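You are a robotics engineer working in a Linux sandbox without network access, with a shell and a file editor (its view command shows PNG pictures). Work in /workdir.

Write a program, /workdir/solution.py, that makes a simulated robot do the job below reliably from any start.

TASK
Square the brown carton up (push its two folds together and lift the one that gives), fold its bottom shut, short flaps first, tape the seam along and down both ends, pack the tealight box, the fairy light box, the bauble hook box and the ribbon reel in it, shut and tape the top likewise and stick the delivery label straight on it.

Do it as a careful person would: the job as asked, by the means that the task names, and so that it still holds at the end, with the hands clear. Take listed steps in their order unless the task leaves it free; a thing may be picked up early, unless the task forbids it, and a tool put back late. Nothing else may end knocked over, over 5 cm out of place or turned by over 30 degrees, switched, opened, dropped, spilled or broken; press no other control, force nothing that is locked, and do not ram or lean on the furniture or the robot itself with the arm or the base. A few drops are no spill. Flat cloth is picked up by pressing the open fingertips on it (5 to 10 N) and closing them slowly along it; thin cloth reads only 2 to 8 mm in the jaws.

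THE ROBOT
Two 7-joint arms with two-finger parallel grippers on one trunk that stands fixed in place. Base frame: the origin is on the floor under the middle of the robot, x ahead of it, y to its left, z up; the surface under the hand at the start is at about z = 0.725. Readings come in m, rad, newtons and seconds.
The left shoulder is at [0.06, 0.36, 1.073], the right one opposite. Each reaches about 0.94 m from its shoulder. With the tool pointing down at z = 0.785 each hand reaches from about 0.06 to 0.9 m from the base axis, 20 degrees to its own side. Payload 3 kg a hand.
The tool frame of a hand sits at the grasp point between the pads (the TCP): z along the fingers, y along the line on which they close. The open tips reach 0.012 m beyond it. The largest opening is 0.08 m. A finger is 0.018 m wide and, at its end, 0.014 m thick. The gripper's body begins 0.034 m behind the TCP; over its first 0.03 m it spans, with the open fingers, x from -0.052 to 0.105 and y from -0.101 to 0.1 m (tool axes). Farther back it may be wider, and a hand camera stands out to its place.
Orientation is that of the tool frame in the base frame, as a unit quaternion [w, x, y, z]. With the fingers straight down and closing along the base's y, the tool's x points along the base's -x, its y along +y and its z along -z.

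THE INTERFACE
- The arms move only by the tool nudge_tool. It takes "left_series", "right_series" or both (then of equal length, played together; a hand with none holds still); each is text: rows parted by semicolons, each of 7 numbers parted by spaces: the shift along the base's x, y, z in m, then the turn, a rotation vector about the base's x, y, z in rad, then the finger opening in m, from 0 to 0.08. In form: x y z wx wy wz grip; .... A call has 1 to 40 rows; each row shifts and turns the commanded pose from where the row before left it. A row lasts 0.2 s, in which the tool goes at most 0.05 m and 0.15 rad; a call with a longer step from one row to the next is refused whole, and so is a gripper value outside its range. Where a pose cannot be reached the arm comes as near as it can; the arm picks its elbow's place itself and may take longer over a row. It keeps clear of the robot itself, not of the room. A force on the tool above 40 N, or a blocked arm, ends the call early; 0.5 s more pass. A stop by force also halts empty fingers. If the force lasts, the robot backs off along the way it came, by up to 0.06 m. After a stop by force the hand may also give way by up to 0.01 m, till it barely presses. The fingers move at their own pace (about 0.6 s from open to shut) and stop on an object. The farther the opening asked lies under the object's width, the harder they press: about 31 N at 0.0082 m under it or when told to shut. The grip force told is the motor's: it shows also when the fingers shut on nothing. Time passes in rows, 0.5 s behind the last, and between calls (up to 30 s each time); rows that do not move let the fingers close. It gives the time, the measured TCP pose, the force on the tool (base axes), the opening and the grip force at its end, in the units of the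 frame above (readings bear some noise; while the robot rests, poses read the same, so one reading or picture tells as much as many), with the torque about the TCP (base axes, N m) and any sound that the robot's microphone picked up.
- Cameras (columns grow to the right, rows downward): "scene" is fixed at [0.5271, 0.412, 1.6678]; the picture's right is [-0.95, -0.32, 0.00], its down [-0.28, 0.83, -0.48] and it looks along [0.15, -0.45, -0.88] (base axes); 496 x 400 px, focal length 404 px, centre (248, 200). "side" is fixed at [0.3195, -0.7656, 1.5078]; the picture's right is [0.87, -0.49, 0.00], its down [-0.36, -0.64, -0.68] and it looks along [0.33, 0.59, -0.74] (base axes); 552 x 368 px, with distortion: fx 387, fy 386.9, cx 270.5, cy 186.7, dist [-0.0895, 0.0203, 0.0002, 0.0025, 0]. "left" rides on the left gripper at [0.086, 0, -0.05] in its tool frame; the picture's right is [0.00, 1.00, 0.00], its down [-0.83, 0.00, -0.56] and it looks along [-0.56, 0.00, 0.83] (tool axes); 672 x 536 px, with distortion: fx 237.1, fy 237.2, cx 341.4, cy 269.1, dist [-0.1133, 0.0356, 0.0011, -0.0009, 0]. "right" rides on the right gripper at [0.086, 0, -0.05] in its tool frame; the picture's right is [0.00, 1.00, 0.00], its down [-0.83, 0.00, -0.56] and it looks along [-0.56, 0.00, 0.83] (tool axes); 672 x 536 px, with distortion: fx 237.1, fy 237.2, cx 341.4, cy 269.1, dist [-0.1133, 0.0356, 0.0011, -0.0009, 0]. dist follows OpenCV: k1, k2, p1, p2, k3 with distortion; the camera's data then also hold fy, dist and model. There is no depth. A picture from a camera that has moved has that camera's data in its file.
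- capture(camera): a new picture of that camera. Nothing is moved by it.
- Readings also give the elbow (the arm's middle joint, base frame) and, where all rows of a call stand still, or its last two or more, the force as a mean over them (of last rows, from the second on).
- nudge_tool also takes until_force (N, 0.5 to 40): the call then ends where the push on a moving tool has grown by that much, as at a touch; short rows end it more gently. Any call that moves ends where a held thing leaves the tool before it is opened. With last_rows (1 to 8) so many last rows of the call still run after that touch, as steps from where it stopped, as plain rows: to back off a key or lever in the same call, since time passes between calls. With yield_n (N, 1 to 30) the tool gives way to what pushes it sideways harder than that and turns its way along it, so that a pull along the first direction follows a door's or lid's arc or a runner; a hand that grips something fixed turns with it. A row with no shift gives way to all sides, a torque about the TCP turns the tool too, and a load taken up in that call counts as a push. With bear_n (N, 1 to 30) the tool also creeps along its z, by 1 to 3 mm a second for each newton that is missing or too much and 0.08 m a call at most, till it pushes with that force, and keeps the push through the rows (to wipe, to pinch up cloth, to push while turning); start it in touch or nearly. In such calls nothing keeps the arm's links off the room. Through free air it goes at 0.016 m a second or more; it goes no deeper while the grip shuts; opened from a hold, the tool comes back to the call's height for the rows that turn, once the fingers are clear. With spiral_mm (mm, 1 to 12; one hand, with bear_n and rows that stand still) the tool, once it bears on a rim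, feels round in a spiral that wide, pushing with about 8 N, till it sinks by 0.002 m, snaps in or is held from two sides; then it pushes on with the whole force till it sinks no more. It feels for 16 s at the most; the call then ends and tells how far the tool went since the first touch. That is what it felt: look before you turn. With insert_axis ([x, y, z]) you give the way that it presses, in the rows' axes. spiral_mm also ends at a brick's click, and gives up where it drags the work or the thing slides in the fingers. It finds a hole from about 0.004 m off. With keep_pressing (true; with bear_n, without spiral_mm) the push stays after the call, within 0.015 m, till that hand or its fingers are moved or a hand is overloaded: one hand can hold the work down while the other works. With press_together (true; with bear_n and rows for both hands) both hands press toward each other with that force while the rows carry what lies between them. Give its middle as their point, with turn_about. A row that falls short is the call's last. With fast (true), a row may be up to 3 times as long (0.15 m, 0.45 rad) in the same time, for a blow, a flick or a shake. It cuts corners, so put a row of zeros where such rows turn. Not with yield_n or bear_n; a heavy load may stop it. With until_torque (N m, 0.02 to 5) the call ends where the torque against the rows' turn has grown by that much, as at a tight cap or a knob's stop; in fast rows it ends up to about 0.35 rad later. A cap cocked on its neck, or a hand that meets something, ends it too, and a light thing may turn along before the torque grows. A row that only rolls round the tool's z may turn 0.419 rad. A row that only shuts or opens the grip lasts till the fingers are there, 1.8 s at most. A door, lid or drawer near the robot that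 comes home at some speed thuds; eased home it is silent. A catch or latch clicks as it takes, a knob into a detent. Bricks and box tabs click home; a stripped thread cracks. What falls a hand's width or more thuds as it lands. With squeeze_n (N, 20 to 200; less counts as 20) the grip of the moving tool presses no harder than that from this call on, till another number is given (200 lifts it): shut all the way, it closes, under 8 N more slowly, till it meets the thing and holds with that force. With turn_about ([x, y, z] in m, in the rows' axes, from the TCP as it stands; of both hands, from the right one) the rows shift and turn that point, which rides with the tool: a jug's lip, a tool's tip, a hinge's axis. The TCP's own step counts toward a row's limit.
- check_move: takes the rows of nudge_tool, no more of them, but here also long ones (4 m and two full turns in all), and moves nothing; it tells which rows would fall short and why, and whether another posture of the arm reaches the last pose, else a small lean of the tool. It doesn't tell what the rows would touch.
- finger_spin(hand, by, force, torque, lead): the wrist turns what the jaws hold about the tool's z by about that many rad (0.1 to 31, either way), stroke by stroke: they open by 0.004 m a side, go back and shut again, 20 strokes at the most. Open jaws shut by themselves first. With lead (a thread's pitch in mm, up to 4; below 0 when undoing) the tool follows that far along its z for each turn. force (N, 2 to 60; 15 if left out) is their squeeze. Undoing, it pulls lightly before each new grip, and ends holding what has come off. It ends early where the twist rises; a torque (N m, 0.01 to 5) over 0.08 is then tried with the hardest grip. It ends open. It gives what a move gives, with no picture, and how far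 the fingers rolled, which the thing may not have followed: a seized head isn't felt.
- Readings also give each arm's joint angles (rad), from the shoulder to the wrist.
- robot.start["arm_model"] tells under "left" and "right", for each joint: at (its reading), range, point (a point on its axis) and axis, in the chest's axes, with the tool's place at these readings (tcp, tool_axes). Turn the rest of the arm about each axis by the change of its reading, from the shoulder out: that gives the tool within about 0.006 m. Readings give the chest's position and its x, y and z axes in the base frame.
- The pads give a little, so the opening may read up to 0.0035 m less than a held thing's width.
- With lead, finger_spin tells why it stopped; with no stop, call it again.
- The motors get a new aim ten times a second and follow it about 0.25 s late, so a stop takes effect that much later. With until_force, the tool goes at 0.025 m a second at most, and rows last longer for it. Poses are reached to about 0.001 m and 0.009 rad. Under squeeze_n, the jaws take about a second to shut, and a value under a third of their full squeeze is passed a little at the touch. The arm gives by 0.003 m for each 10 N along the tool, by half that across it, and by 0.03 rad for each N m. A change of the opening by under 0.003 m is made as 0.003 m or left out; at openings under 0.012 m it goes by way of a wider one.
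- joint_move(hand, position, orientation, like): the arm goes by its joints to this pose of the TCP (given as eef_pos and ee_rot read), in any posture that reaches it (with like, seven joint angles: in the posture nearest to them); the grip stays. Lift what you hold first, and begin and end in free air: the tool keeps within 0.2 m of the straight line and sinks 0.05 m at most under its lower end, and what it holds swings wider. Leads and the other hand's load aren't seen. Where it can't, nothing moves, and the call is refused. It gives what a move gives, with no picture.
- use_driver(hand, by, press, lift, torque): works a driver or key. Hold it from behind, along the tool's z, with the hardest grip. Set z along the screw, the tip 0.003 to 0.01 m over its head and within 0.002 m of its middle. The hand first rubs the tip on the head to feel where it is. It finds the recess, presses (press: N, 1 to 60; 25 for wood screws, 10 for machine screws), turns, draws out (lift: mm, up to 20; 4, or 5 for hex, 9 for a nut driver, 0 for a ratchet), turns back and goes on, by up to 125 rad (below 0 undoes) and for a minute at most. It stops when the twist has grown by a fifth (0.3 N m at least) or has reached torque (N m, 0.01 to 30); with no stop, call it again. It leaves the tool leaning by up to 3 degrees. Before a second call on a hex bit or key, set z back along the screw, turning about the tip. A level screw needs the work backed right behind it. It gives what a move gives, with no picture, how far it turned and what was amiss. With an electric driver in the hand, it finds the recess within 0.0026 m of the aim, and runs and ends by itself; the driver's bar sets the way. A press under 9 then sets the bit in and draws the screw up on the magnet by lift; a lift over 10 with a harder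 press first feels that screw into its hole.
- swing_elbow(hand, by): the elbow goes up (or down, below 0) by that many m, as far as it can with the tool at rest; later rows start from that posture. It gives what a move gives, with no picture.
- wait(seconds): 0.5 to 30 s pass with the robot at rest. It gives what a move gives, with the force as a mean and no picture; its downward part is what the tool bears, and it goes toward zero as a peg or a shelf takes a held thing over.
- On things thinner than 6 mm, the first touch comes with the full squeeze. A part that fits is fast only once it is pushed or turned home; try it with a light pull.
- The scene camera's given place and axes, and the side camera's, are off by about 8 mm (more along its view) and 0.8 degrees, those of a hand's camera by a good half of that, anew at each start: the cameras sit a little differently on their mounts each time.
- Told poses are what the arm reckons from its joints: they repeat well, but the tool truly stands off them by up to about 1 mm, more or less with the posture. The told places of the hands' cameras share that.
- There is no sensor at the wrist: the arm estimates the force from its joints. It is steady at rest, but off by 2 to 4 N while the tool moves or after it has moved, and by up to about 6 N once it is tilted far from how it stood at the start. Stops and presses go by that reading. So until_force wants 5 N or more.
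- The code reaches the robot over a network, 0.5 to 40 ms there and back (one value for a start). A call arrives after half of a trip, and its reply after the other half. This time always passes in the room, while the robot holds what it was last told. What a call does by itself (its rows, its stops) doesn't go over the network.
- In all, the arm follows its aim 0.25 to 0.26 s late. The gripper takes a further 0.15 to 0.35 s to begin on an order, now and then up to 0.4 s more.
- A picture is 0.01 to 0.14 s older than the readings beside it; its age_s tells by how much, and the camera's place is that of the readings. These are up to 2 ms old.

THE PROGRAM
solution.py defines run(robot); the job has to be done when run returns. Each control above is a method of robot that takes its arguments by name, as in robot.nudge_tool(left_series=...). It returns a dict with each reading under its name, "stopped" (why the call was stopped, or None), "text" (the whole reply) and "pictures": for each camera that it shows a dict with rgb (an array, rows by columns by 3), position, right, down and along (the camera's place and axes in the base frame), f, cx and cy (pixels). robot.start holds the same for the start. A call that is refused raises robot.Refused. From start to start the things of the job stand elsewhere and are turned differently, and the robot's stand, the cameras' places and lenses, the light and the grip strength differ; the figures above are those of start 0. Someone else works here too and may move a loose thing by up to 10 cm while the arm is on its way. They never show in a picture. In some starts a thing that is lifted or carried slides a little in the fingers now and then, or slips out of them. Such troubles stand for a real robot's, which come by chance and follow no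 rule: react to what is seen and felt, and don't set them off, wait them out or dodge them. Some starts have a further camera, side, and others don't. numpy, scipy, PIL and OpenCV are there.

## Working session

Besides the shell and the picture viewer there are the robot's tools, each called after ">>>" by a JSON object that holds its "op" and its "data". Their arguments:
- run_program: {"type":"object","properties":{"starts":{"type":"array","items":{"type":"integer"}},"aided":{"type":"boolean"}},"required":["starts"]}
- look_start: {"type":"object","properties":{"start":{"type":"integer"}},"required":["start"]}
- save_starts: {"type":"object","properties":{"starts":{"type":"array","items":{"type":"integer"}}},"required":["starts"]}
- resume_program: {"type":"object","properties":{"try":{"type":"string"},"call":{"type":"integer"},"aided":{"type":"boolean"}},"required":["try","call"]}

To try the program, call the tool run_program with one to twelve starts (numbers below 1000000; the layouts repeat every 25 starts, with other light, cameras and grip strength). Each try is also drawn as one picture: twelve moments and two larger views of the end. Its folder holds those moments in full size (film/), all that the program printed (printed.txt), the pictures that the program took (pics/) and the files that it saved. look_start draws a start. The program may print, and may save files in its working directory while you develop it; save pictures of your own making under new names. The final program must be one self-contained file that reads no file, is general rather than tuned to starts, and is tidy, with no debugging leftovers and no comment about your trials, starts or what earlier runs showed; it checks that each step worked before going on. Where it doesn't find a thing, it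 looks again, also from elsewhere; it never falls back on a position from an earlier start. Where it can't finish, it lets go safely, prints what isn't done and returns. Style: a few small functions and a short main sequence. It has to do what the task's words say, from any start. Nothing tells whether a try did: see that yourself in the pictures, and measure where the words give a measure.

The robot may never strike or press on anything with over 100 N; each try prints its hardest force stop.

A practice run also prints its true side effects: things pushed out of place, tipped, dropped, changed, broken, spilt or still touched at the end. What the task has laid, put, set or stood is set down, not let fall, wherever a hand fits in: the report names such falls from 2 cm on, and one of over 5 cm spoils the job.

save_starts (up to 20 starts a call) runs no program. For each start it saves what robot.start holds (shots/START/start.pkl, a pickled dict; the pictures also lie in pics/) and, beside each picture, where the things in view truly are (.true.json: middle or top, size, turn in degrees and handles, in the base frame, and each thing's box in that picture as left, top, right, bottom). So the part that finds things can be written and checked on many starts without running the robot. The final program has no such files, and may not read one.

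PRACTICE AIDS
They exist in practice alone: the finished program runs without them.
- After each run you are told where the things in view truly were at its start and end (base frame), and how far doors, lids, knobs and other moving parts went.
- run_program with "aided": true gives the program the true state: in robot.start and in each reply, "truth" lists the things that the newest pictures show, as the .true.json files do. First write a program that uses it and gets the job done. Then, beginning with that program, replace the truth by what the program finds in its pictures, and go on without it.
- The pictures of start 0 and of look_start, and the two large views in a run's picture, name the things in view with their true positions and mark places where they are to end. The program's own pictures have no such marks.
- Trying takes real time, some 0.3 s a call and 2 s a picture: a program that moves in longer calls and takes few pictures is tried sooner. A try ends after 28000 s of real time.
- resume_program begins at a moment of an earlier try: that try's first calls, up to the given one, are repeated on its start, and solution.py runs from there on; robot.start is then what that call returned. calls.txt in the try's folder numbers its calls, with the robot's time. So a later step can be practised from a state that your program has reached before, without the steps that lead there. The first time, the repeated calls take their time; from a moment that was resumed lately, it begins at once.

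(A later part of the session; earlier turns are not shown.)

View /tmp/a.png

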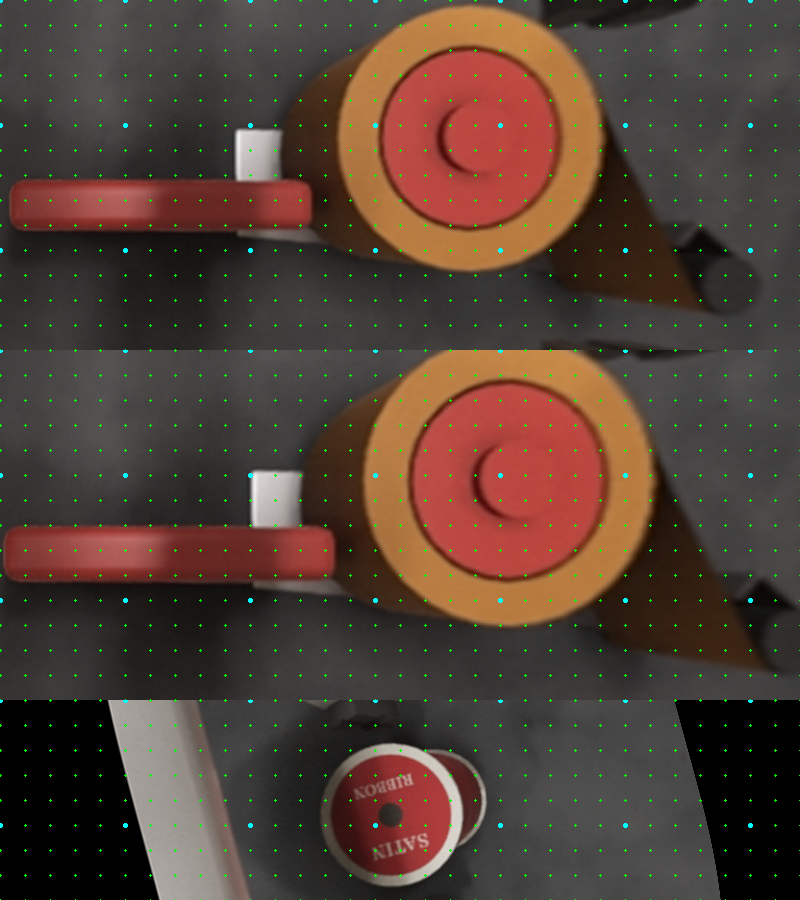

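```bash
cd /workdir && cat mk.sh && wc -l src/* && cat src/1_core.py
```

```text
#!/bin/bash
# mk.sh sight main [run:stage,run:stage... [stop]]
cd /workdir; cat src/1_core.py src/2_shapes.py src/3_${1:-truth}.py src/4_steps.py src/5_${2:-dev}.py > solution.py
python3 - "$@" <<'P'
import sys,base64,pickle,glob
a=sys.argv[1:]; s=open('/workdir/solution.py').read()
if len(a)>2 and a[2]!='-':
    L=[]
    for item in a[2].split(','):
        r,k=item.split(':'); r=r.replace('_','_start')
        f=glob.glob(f'/workdir/runs/{r}{"" if "_" in r else "*"}/stage{int(k):02d}.pkl')[0]; b=open(f,'rb').read(); L.append(base64.b64encode(b)); print('resume',f.split('/')[-2],'call',pickle.loads(b)['calls'])
    s=s.replace('RESUME = None','RESUME = '+repr(L))
if len(a)>3: s=s.replace('STOP = None','STOP = '+a[3])
open('/workdir/solution.py','w').write(s)
P
python3 -m py_compile solution.py && wc -l solution.py
  208 src/1_core.py
  110 src/2_shapes.py
  190 src/3_sight.py
   84 src/3_truth.py
  583 src/4_steps.py
   39 src/5_dev.py
   21 src/5_x.py
 1235 total
"""Square a flat carton up, tape its bottom, pack four goods in it, tape its top and label it.

Lengths are in metres and angles in degrees. A spot is (x, y, yaw) on the table; the steps give their
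poses in the frame of the spot at which the hand cameras have just seen the thing.
"""
import itertools
from collections import namedtuple

import cv2
import numpy as np
from scipy.spatial.transform import Rotation

X, Y, Z = np.eye(3)
DOWN = np.diag([-1.0, 1.0, -1.0])
SIDE = {'left': 1, 'right': -1}
TABLE = 0.725
TIP = 0.012                      # fingertips beyond the grasp point
FINGER = 0.009                   # half the width of a finger
SHOULDER = np.array([0.06, 0.36, 1.073])
WORK = np.array([0.646, -0.14, -7.0])    # where both hands reach all round the carton
EASY_POSTURE = [0, 0, 0, 2.1, 0, 1, 0]

Pose = namedtuple('Pose', 'p R grip')


class Trouble(Exception):
    """A move or a step did not go as planned."""


# ---------------------------------------------------------------- geometry

def vec(*values):
    return np.array(values, float)


def sin(angle):
    return np.sin(np.radians(angle))


def cos(angle):
    return np.cos(np.radians(angle))


def rot(axis, angle):
    return cv2.Rodrigues(np.radians(angle) * np.asarray(axis, float))[0]


def wrap(angle, period=360):
    return (angle + period / 2) % period - period / 2


def aim(yaw, lean=0, toward=0):
    """Fingers down and turned by yaw, the wrist leaning toward the given compass direction."""
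    return rot(rot(Z, toward) @ Y, lean) @ rot(Z, yaw) @ DOWN


def tip(point, R, grip=None):
    """The pose that has its fingertips at the point."""
    return Pose(np.asarray(point, float) - TIP * R[:, 2], R, grip)


def shifted(pose, by, grip=None):
    return Pose(pose.p + by, pose.R, pose.grip if grip is None else grip)


def at(spot, points):
    """Points given in the frame of a spot, in the base frame."""
    return np.asarray(points) @ rot(Z, spot[2]).T + vec(spot[0], spot[1], 0)


def seen_from(spot, points):
    """Points given in the base frame, in the frame of a spot."""
    return (np.asarray(points) - vec(spot[0], spot[1], 0)) @ rot(Z, spot[2])


def placed(spot, pose):
    return Pose(at(spot, pose.p), rot(Z, spot[2]) @ pose.R, pose.grip)


def apart(spot, other):
    """How far two spots differ, a turn counting as its arc at 0.1 m."""
    return np.hypot(*(spot[:2] - other[:2])) + 0.1 * abs(np.radians(wrap(spot[2] - other[2])))


def swing_and_twist(hand, R):
    """Split an orientation into a lean from straight down and a roll within the wrist's range."""
    axis = np.cross(-Z, R[:, 2])
    lean = np.degrees(np.arctan2(np.linalg.norm(axis), -R[2, 2]))
    swing = axis * lean / max(np.linalg.norm(axis), 1e-9)
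    rest = rot(swing, -1) @ R @ DOWN
    middle = SIDE[hand] * (-60 + 0.75 * lean)
    return np.r_[swing, middle + wrap(np.degrees(np.arctan2(rest[1, 0], rest[0, 0])) - middle)]


def between(hand, start, end, count):
    """Evenly spaced poses from start to end that never roll the wrist past its stop."""
    first, last = swing_and_twist(hand, start.R), swing_and_twist(hand, end.R)
    for share in np.linspace(0, 1, count + 1)[1:]:
        turn = first + share * (last - first)
        yield Pose(start.p + share * (end.p - start.p), rot(turn[:3], 1) @ aim(turn[3]), end.grip)


# ---------------------------------------------------------------- moving

class Arms:
    """Plays lists of poses on one arm or on both together."""

    def __init__(self, robot):
        self.robot = robot
        self.readings = robot.start
        self.heard = ''
        self.goal = {hand: self.pose(hand)._replace(grip=0.08) for hand in SIDE}

    def pose(self, hand):
        w, x, y, z = self.readings[hand + '_ee_rot']
        return Pose(np.array(self.readings[hand + '_eef_pos']), Rotation.from_quat([x, y, z, w]).as_matrix(), None)

    def force(self, hand):
        return np.array(self.readings[hand + '_ft_force'])

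    def width(self, hand):
        return self.readings[hand + '_width']

    def note(self, reply):
        self.readings = reply
        self.heard += ' '.join(line for line in reply['text'].split('\n') if 'heard' in line)

    def wait(self, seconds):
        self.note(self.robot.wait(seconds=seconds))

    def paths(self, ways, step, turn):
        """Cut the ways into rows of the same number, each path starting at the present goal."""
        paths = {hand: [self.goal[hand]] for hand in ways}
        for ends in itertools.zip_longest(*ways.values()):
            legs, count = {}, 1
            for hand, end in zip(ways, ends):
                start = paths[hand][-1]
                end = start if end is None else end._replace(grip=start.grip if end.grip is None else end.grip)
                change = swing_and_twist(hand, end.R) - swing_and_twist(hand, start.R)
                angle = np.linalg.norm(change[:3]) + abs(change[3])
                count = max(count, np.linalg.norm(end.p - start.p) / step, angle / turn)
                legs[hand] = (start, end)
            for hand, leg in legs.items():
                paths[hand] += between(hand, *leg, int(np.ceil(count - 1e-6)))
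        return paths

    @staticmethod
    def series(paths):
        def row(a, b):
            turn = Rotation.from_matrix(b.R @ a.R.T).as_rotvec()
            return ' '.join(f'{value:.6f}' for value in (*(b.p.round(4) - a.p.round(4)), *turn, np.clip(b.grip, 0, 0.08)))
        return {hand + '_series': '; '.join(map(row, path, path[1:])) for hand, path in paths.items()}

    def move(self, spot=(0, 0, 0), left=(), right=(), step=0.045, turn=8, **options):
        """Follow the poses, given in the frame of the spot. Returns whether a touch ended the move."""
        ways = {hand: [placed(spot, pose) for pose in way] for hand, way in zip(SIDE, (left, right)) if way}
        paths = self.paths(ways, step, turn)
        for first in range(0, len(next(iter(paths.values()))) - 1, 40):
            part = {hand: path[first:first + 41] for hand, path in paths.items()}
            self.note(self.robot.nudge_tool(**self.series(part), **options))
            reply = self.readings
            fault = reply['stopped'] or next((l for l in reply['text'].split('\n') if 'out of reach' in l), None)
            for hand, path in part.items():
                strayed = fault or 'bear_n' in options
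                self.goal[hand] = self.pose(hand)._replace(grip=path[-1].grip) if strayed else path[-1]
            if fault and 'until_force' in options and 'as much as was asked' in fault:
                return True
            if fault:
                raise Trouble(fault)
        return False

    def shift(self, hand, by, grip=None, **options):
        return self.move(**{hand: [shifted(self.goal[hand], by, grip)]}, **options)

    def grip(self, hand, opening, **options):
        self.shift(hand, 0 * Z, opening, **options)

    def route(self, hand, end, height):
        """Up to the height, across, and down to the end."""
        start = self.goal[hand]
        return [shifted(start, max(0, height - start.p[2]) * Z), shifted(end, max(0, height - end.p[2]) * Z), end]

    def travel(self, spot=(0, 0, 0), height=1.06, turn=8, **ends):
        self.move(turn=turn, **{hand: self.route(hand, placed(spot, end), height) for hand, end in ends.items()})
        self.settle(*ends)

    def settle(self, *hands):
        """Take over the measured pose of hands in free air, so that the rows' small errors do not add up."""
        for hand in hands:
            self.goal[hand] = self.pose(hand)._replace(grip=self.goal[hand].grip)

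    def tangled(self, hand, limit=1.6):
        """Whether the shoulder has flipped into its mirrored posture, in which the elbow gets in the way."""
        angles = self.readings[hand + '_joint angles']
        return max(abs(angles[0]), abs(angles[2]), abs(angles[4])) > limit

    def untangle(self, hand, pose):
        """Go by the joints to the pose, in the plain posture."""
        x, y, z, w = Rotation.from_matrix(pose.R).as_quat()
        self.note(self.robot.joint_move(hand=hand, position=list(map(float, pose.p)), like=EASY_POSTURE,
                                        orientation=list(map(float, (w, x, y, z)))))
        self.settle(hand)

    def reaches(self, hand, way):
        paths = self.paths({hand: way}, step=0.25, turn=30)
        return 'every row is in reach' in self.robot.check_move(**self.series(paths))['text']
```

```bash
cd /workdir && cat src/2_shapes.py && cat src/3_truth.py && cat src/3_sight.py
```

```text
# ---------------------------------------------------------------- shapes
# A shape is a list of prisms, and a prism is an array of its two end polygons.

CARD = 0.0035
LENGTH, WIDTH, HEIGHT, FLAP = 0.22, 0.15, 0.102, 0.0755     # from crease to crease
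STEP = 0.004                     # the short flaps' creases lie this much nearer to the middle
FOLD = (LENGTH + WIDTH) / 2      # from the middle of the flat carton to either fold
GOODS = {'tealight box': (0.118, 0.042, 0.036), 'fairy light box': (0.085, 0.05, 0.04),
         'bauble hook box': (0.065, 0.045, 0.025), 'ribbon reel': (0.056, 0.056, 0.03)}
LABEL = (0.114, 0.076)
FEEDER = TABLE + 0.075
HANDLE = vec(-0.043, -0.017, TABLE + 0.029)                  # where the tape gun is gripped
ROLLER = vec(0.1388, -0.0512, TABLE + 0.029)
ROLLER_RADIUS = 0.012

# The squared carton turns about its cross axis by quarters; each stance has its own middle height.
ON_END, BOTTOM_UP, ON_OTHER_END, UPRIGHT = range(4)
MIDDLE = TABLE + vec(LENGTH / 2 + CARD, HEIGHT / 2 + FLAP, LENGTH / 2 + CARD, (HEIGHT + CARD) / 2)
OUTWARD = (-X, X, Y, -Y)         # near, far, left and right wall

# The hand as boxes in the tool frame: body, cable block, camera, camera stalk and wrist.
HAND = [((-0.02, -0.102, -0.06), (0.02, 0.102, -0.034)), ((-0.031, -0.102, -0.125), (0.031, 0.102, -0.06)),
        ((-0.052, -0.015, -0.08), (0, 0.015, -0.045)), ((0.068, -0.013, -0.075), (0.105, 0.013, -0.04)),
        ((0, -0.013, -0.085), (0.105, 0.013, -0.06)), ((-0.055, -0.055, -0.3), (0.055, 0.055, -0.1))]


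def slab(corner, a, b, c):
    ring = corner + np.array([0 * a, a, a + b, b])
    return np.array([ring, ring + c])


def block(x, y, z):
    """A box between the given limits."""
    return slab(vec(x[0], y[0], z[0]), (x[1] - x[0]) * X, (y[1] - y[0]) * Y, (z[1] - z[0]) * Z)


def drum(x, y, radius, z):
    angles = np.arange(0, 360, 18)
    return np.array([np.c_[x + radius * cos(angles), y + radius * sin(angles), 0 * angles + level] for level in z])


def flat_shape():
    long, short = HEIGHT / 2 + FLAP, HEIGHT / 2 + FLAP - STEP
    return [block((-long, long), (FOLD - LENGTH, FOLD), (TABLE, TABLE + CARD)),
            block((-long, long), (-FOLD, LENGTH - FOLD), (TABLE + 0.009, TABLE + 0.0125)),
            block((-short, short), (-FOLD, FOLD), (TABLE + 0.003, TABLE + 0.0085))]


def carton_shape(stance, shear, top, bottom):
    """The squared carton, given its flaps' angles as they lie round the end that is (or will next be) up."""
    shape = []
    for out, *angles in zip(OUTWARD, top, bottom):
        is_long = abs(out[1])
        along = np.cross(Z, out) * (LENGTH if is_long else WIDTH)
        corner = out * (WIDTH if is_long else LENGTH) / 2 - along / 2
        half = HEIGHT / 2 - (0 if is_long else STEP)
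        shape.append(slab(corner - half * Z, along, 2 * half * Z, CARD * out))
        for up, angle in zip((Z, -Z), angles):
            flap, face = up * cos(angle) - out * sin(angle), out * cos(angle) + up * sin(angle)
            shape.append(slab(corner + half * up + CARD / 2 * (out - face), along, FLAP * flap, CARD * face))
    skew = np.array([[cos(shear), 0, 0], [sin(shear), 1, 0], [0, 0, 1]])
    turn = rot(Y, -90) if stance in (ON_END, ON_OTHER_END) else np.eye(3)
    middle = MIDDLE[stance] if turn[2, 2] > 0.5 else TABLE + CARD + LENGTH / 2 * cos(shear)
    return [prism @ (turn @ skew).T + middle * Z for prism in shape]


def good_shape(name):
    length, width, height = GOODS[name]
    if length == width:
        return [drum(0, 0, width / 2, (TABLE, TABLE + height))]
    return [block((-length / 2, length / 2), (-width / 2, width / 2), (TABLE, TABLE + height))]


def gun_shape():
    return [block((-0.153, -0.03), (-0.028, -0.006), (TABLE + 0.014, TABLE + 0.044)),
            drum(0.0344, 0.0084, 0.0528, (TABLE + 0.005, TABLE + 0.053)),
            block((0.07, 0.151), (-0.063, -0.01), (TABLE, TABLE + 0.058))]


def label_shape():
    return [block((-LABEL[0] / 2, LABEL[0] / 2), (-LABEL[1] / 2, LABEL[1] / 2), (FEEDER - 0.0002, FEEDER))]


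def cloud(shape, spacing=0.012):
    """Points all over the shape's side faces and its two ends."""
    points = []
    for prism in shape:
        axis = prism.mean(axis=1, keepdims=True).repeat(prism.shape[1], axis=1)
        for inner, outer in ((prism[0], prism[1]), (axis[0], prism[0]), (axis[1], prism[1])):
            for a, b, c, d in zip(inner, outer, np.roll(inner, 1, 0), np.roll(outer, 1, 0)):
                u = np.linspace(0, 1, 2 + int(np.linalg.norm(b - a) / spacing))[:, None, None]
                v = np.linspace(0, 1, 2 + int(np.linalg.norm(d - b) / spacing))[None, :, None]
                points.append(((a + u * (b - a)) * (1 - v) + (c + u * (d - c)) * v).reshape(-1, 3))
    return np.unique(np.concatenate(points).round(3), axis=0)


def gap(points, boxes):
    """The least distance from the points to the boxes; negative where one is inside."""
    beyond = [np.maximum(low - points, points - high) for low, high in np.array(boxes)]
    return min((np.linalg.norm(np.maximum(d, 0), axis=1) + np.minimum(d.max(axis=1), 0)).min() for d in beyond)


def hand_gap(pose, points):
    """How near the hand comes to the points or to the table."""
    outer = pose.grip / 2 + 0.014
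    fingers = [((-FINGER, -outer, -0.01), (FINGER, outer, TIP)), ((-0.011, -outer - 0.012, -0.034), (0.011, outer + 0.012, -0.01))]
    lowest = pose.p[2] + (np.array(HAND) * pose.R[2]).min(axis=1).sum(axis=1).min()
    return min(gap((points - pose.p) @ pose.R, HAND + fingers), lowest - TABLE - 0.004)


# ---------------------------------------------------------------- seeing (truth-backed, dev only)
import pickle


class Bench:
    """The arms and what is known about the things on the table."""

    def __init__(self, robot):
        self.robot, self.arms = robot, Arms(robot)
        self.spot = {}
        self.stance, self.shear = None, 0.0
        self.flaps, self.under = np.zeros(4), np.zeros(4)
        self.count = 0

    def shape(self, name):
        if name == 'carton':
            return flat_shape() if self.stance is None else carton_shape(self.stance, self.shear, self.flaps, self.under)
        return good_shape(name) if name in GOODS else gun_shape() if name == 'tape gun' else label_shape()

    def points_of(self, name):
        return at(self.spot[name], cloud(self.shape(name)))

    def points(self, but):
        return np.concatenate([self.points_of(name) for name in self.spot if name != but])

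    def truth(self, hands, tag=''):
        T, pics = {}, {}
        for cam in (*hands, 'scene'):
            reply = self.robot.capture(camera=cam)
            t = reply.get('truth') or []
            T.update({x['name']: x for x in t})
            pics[cam] = dict(reply['pictures'][cam])
        self.count += 1
        pickle.dump({'pics': pics, 'truth': T, 'tag': tag, 'stance': self.stance, 'goal': {h: tuple(g) for h, g in self.arms.goal.items()},
                     'under': self.under, 'flaps': self.flaps, 'readings': {k: v for k, v in self.arms.readings.items() if k.startswith(('left_', 'right_'))}},
                    open(f"look{self.count:03d}_{tag.replace(' ', '_')}.pkl", 'wb'))
        self.T = T
        return T

    def survey(self):
        for k, (x, y, z, yaw, lean) in enumerate(((0.56, 0.2, 1.06, 0, 0), (0.62, 0.12, 1.0, -70, 0), (0.56, 0.07, 0.98, 50, 10), (0.66, 0.09, 1.0, -150, 18))):
            self.arms.move(left=[Pose(vec(x, y, z), aim(yaw, lean, 180), 0.08)], right=[Pose(vec(x, -y - 0.24, z), aim(-yaw, lean, 180), 0.08)])
            T = self.truth(SIDE, 'survey')
            for name in ('carton', 'tape gun', 'label', *GOODS):
                self.read(name, T)

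    def read(self, name, T):
        if name != 'carton':
            t = T.get({'tape gun': 'red tape gun', 'label': 'delivery label'}.get(name, name))
            if t: self.spot[name] = vec(*t['centre'][:2], t['yaw'] + (90 if name == 'label' else 0))
            return
        W = {n: T.get('brown carton ' + n) for n in ('left wall', 'back wall', 'right wall')}
        if self.stance is None:
            t = W['back wall']
            if t:
                yaw = T['brown carton']['yaw'] + 90 if 'brown carton' in T else np.degrees(np.arctan2(-t['axis'][1], -t['axis'][0]))
                self.spot[name] = vec(*(np.array(t['centre']) + rot(Z, yaw) @ vec(0, 0.075, 0))[:2], yaw)
            return
        f, b = T.get('brown carton'), W['back wall']
        if f and b:
            c = (np.array(f['centre']) + b['centre']) / 2
            d = np.array(f['centre']) - b['centre']
            yaw = wrap(np.degrees(np.arctan2(d[1], d[0])), 90)
            self.shear = 0
            if self.stance in (BOTTOM_UP, UPRIGHT): yaw = wrap(f['yaw'], 90)
            self.spot[name] = vec(c[0], c[1], yaw)
            if self.stance == UPRIGHT:
                for k, names in ((0, ('left', 'right')), (2, ('front', 'back'))):
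                    now = [t['now'] for n, t in T.items() if 'top flap' in n and n.split()[2] in names]
                    if now: self.flaps[k:k + 2] = np.mean(now)
                self.under[:] = 90
            print('   carton', self.stance, c.round(4), round(yaw, 1), 'theta', 180 - b['now'], 'tilt', f['tilt'], self.flap_text(T))
        else:
            print('   carton not listed', bool(f), bool(b))

    def flap_text(self, T):
        return ' '.join(f"{n.split()[2][0]}{n.split()[3][0]}={t['now']:.0f}" for n, t in sorted(T.items()) if 'flap' in n and abs(t['now']) > 1)

    def look(self, name, *hands):
        """Find the thing again with these hands' cameras; returns its spot."""
        self.read(name, self.truth(hands, name))
        return self.spot[name]


# ---------------------------------------------------------------- seeing

# Each colour's hue (the direction of log R/G and log B/G), the tolerance of that, and its least saturation.
HUES = {'card': (-61, 16, 0.2), 'tape': (-58, 16, 0.72), 'red': (-4, 26, 0.4), 'green': (-140, 40, 0.14), 'blue': (138, 40, 0.12)}
COLOURS = {'carton': 'card', 'tape gun': 'red', 'label': 'white', 'tealight box': 'green', 'fairy light box': 'blue',
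           'ribbon reel': 'red', 'bauble hook box': 'white'}
LOOSE_SPOT = vec(0.01, 0.01, 5)
LOOSE_MOUNT = vec(0.004, 0.004, 0.005, 0.5, 0.5, 0.5)


def ramp(value, low, high):
    return np.clip((value - low) / (high - low), 0, 1)


def sample(image, pixels):
    """The image's values at an array of pixel places; zero outside it."""
    places = np.clip(pixels, -9, 9999).astype(np.float32)
    return cv2.remap(image, places.reshape(len(places), -1, 2), None, cv2.INTER_LINEAR).reshape(places.shape[:-1] + image.shape[2:])


class View:
    """A picture of a hand's camera, freed of distortion. The mount corrects the camera's told place."""

    def __init__(self, picture, mount, screens):
        self.lens = np.array([[picture['f'], 0, picture['cx']], [0, picture.get('fy', picture['f']), picture['cy']], [0, 0, 1]])
        flat = cv2.undistort(picture['rgb'], self.lens, np.array(picture.get('dist', np.zeros(5)), float))
        self.rgb = cv2.GaussianBlur(flat.astype(np.float32), (0, 0), 0.7)
        self.axes = np.c_[picture['right'], picture['down'], picture['along']]
        self.place, self.mount = np.array(picture['position']), mount
        screened = cv2.dilate(self.shadow(screens), np.ones((9, 9)))
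        self.free = cv2.copyMakeBorder(1 - screened[3:-3, 3:-3], 3, 3, 3, 3, cv2.BORDER_CONSTANT)
        self.grey, self.maps = None, {}

    def project(self, points):
        """Pixels, and depths along the camera's axis."""
        local = ((points - self.place) @ self.axes - self.mount[:3]) @ rot(self.mount[3:], 1)
        return local @ self.lens[:2].T / np.maximum(local[..., 2:], 0.01), local[..., 2]

    def shadow(self, shape):
        """What the shape covers, at half the picture's size."""
        mask = np.zeros((self.rgb.shape[0] // 2, self.rgb.shape[1] // 2), np.uint8)
        for prism in shape:
            pixels, depth = self.project(prism.reshape(-1, 3))
            if depth.max() > 0.02:
                cv2.fillConvexPoly(mask, cv2.convexHull((4 * pixels - 2).round().astype(np.int32)), 1, shift=3)
        return mask

    def sees(self, pixels):
        return sample(self.free, pixels / 2) > 0

    def table_grey(self):
        pixels, _ = self.project(grid(0.58, 0.92, -0.7, 0.38, 0.01, TABLE).reshape(-1, 3))
        colours = sample(self.rgb, pixels)[self.sees(pixels)]
        near = np.abs(np.log((colours + 1) / np.median(colours, axis=0))).max(axis=1) < 0.3
        return np.median(colours[near], axis=0)

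    def likeness(self, colour):
        """From 0 to 1, how much each pixel is of the colour; at half the picture's size."""
        if colour not in self.maps:
            tone = np.log((cv2.resize(self.rgb, self.free.shape[::-1], interpolation=cv2.INTER_AREA) + 4) / (self.grey + 4))
            red, blue = tone[..., 0] - tone[..., 1], tone[..., 2] - tone[..., 1]
            if colour == 'white':
                like = ramp(tone.mean(axis=2), 0.3, 0.7) * ramp(np.hypot(red, blue), 0.3, 0.2)
            else:
                hue, tolerance, least = HUES[colour]
                off = abs(wrap(np.degrees(np.arctan2(blue, red)) - hue))
                like = ramp(off, tolerance, tolerance / 2) * ramp(np.hypot(red, blue), 0.75 * least, 1.15 * least)
            self.maps[colour] = like.astype(np.float32)
        return self.maps[colour]

    def likeness_at(self, colour, pixels):
        return sample(self.likeness(colour), pixels / 2 - 0.25)

    def fill(self, shape, colour):
        """The number of pixels in the shape's outline and the colour's sum over them; the same for a rim round it."""
        mask = self.shadow(shape)
        zones = mask & self.free, (cv2.dilate(mask, np.ones((7, 7))) - mask) & self.free
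        return np.array([cv2.countNonZero(zone) * vec(1, cv2.mean(self.likeness(colour), zone)[0]) for zone in zones])

    def outline(self, shape):
        """Places along the shape's outline: the weights that mix each from its corners, and the outward directions."""
        corners = np.concatenate([prism.reshape(-1, 3) for prism in shape])
        pixels, depth = self.project(corners)
        pick, mixes, normals, first = np.eye(len(corners)), [], [], 0
        for prism in shape:
            hull = first + cv2.convexHull(pixels[first:first + prism.size // 3].astype(np.float32), returnPoints=False).ravel()
            first += prism.size // 3
            for a, b in zip(hull, np.roll(hull, -1)):
                along = pixels[b] - pixels[a]
                count = int(np.clip(np.linalg.norm(along) / 6, 1, 40))
                share = (np.arange(count)[:, None] + 0.5) / count
                mixes.append(pick[a] * (1 - share) + pick[b] * share)
                normals.append(np.tile(vec(along[1], -along[0]) / (np.linalg.norm(along) + 1e-9), (count, 1)))
        mix, normal = np.concatenate(mixes), np.concatenate(normals)
        places, depth = self.project(mix @ corners)
        keep = self.sees(places) & (depth > 0.03) & (sample(self.shadow(shape), (places + 4 * normal) / 2) == 0)
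        return mix[keep], normal[keep], places[keep]

    def edges(self, places, normal, colour, reach):
        """How far along each direction the colour's edge lies; nan where there is none within reach."""
        steps = np.arange(-reach - 3, reach + 3.1, 0.25)
        line = places[:, None] + steps[:, None] * normal[:, None]
        rgb, like = sample(self.rgb, line), self.likeness_at(colour, line)
        change = np.linalg.norm(rgb[:, 16:-8] - rgb[:, 8:-16], axis=2)
        inside, outside, steps = like[:, :-24], like[:, 24:], steps[12:-12]
        rough = (change * (inside + 0.1) * (1.2 - outside) * np.exp(-(steps / reach) ** 2 / 2)).argmax(axis=1)
        best = np.where(abs(steps - steps[rough, None]) <= 1, change, 0).argmax(axis=1)
        rows = np.arange(len(places))
        return np.where((change[rows, best] > 8) & (inside[rows, best] > 0.2) & (abs(steps[best]) < reach), steps[best], np.nan)


def grid(x_from, x_to, y_from, y_to, step, z):
    x, y = np.mgrid[x_from:x_to:step, y_from:y_to:step]
    return np.dstack([x, y, z + 0 * x])


def overlap(views, shape, colour):
    """A score that peaks where the colour fills the shape, and the colour's contrast across the outline."""
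    (area, inside), (rim_area, outside) = sum(view.fill(shape, colour) for view in views)
    return inside - 0.4 * area - 0.5 * outside, inside / (area + 10) - outside / (rim_area + 1)


def climb(score, values, steps, halvings=3):
    """Change the values in place, one by one and in ever smaller steps, as long as the score grows."""
    best = score()
    for scale in 0.5 ** np.arange(halvings + 1):
        for _ in range(8):
            before = best
            for (array, step), way in itertools.product(zip(values, steps), (scale, -scale)):
                for index in np.flatnonzero(step):
                    array[index] += way * step[index]
                    now = score()
                    if now > best:
                        best = now
                    else:
                        array[index] -= way * step[index]
            if best == before:
                break


def fit_edges(views, things, values, spreads, reaches=(7, 4, 2.5)):
    """Change the values in place until the outlines of the things, each a shape's function and a colour, lie on edges.

    Returns the share of the outlines that does.
    """
    cuts = np.cumsum([len(array) for array in values])[:-1]
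    guess, spread = np.concatenate(values), np.concatenate(spreads)
    state = np.zeros(len(guess))

    def misses(state, matches):
        for array, part in zip(values, np.split(guess + state * spread, cuts)):
            array[:] = part
        corners = [np.concatenate([prism.reshape(-1, 3) for prism in shape_of()]) for shape_of, _ in things]
        return np.concatenate([[]] + [((view.project(mix @ corners[index])[0] - aims) * normal).sum(axis=1)
                                      for view, index, mix, normal, aims in matches])

    for reach in reaches:
        matches, total = [], 5
        for view, (index, (shape_of, colour)) in itertools.product(views, enumerate(things)):
            mix, normal, places = view.outline(shape_of())
            if len(places):
                offset = view.edges(places, normal, colour, reach)
                found = ~np.isnan(offset)
                matches.append((view, index, mix[found], normal[found], (places + offset[:, None] * normal)[found]))
                total += len(places)
        miss = misses(state, matches)
        slopes = np.array([(misses(state + 0.01 * unit, matches) - miss) / 0.01 for unit in np.eye(len(state))]).T
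        step = 0 * state
        for scale in np.linspace(reach, reach / 5, 8):
            weighted = slopes.T / (1 + ((miss + slopes @ step) / scale) ** 2) ** 2 / 4
            step = -np.linalg.solve(weighted @ slopes + np.eye(len(state)), weighted @ miss + state)
        state += step
        miss = misses(state, matches)
    return (abs(miss) < 1.5).sum() / total


def likely_spots(views, colour, level, size, area):
    """Where on a level plane a patch of the colour of about that size stands out most."""
    places = grid(*area, 0.005, level)
    seen, colours = 0.5, 0
    for view in views:
        pixels, depth = view.project(places)
        shown = view.sees(pixels) & (depth > 0.03)
        seen, colours = seen + shown, colours + shown * view.likeness_at(colour, pixels)
    inner, outer = (cv2.GaussianBlur(colours / seen, (0, 0), size * share / 0.005) for share in (0.3, 0.8))
    height = inner - outer
    peaks = (height == cv2.dilate(height, np.ones((7, 7)))) & (height > 0.3 * height.max()) & (height > 0.02)
    return places[peaks][np.argsort(-height[peaks])[:5], :2]
```

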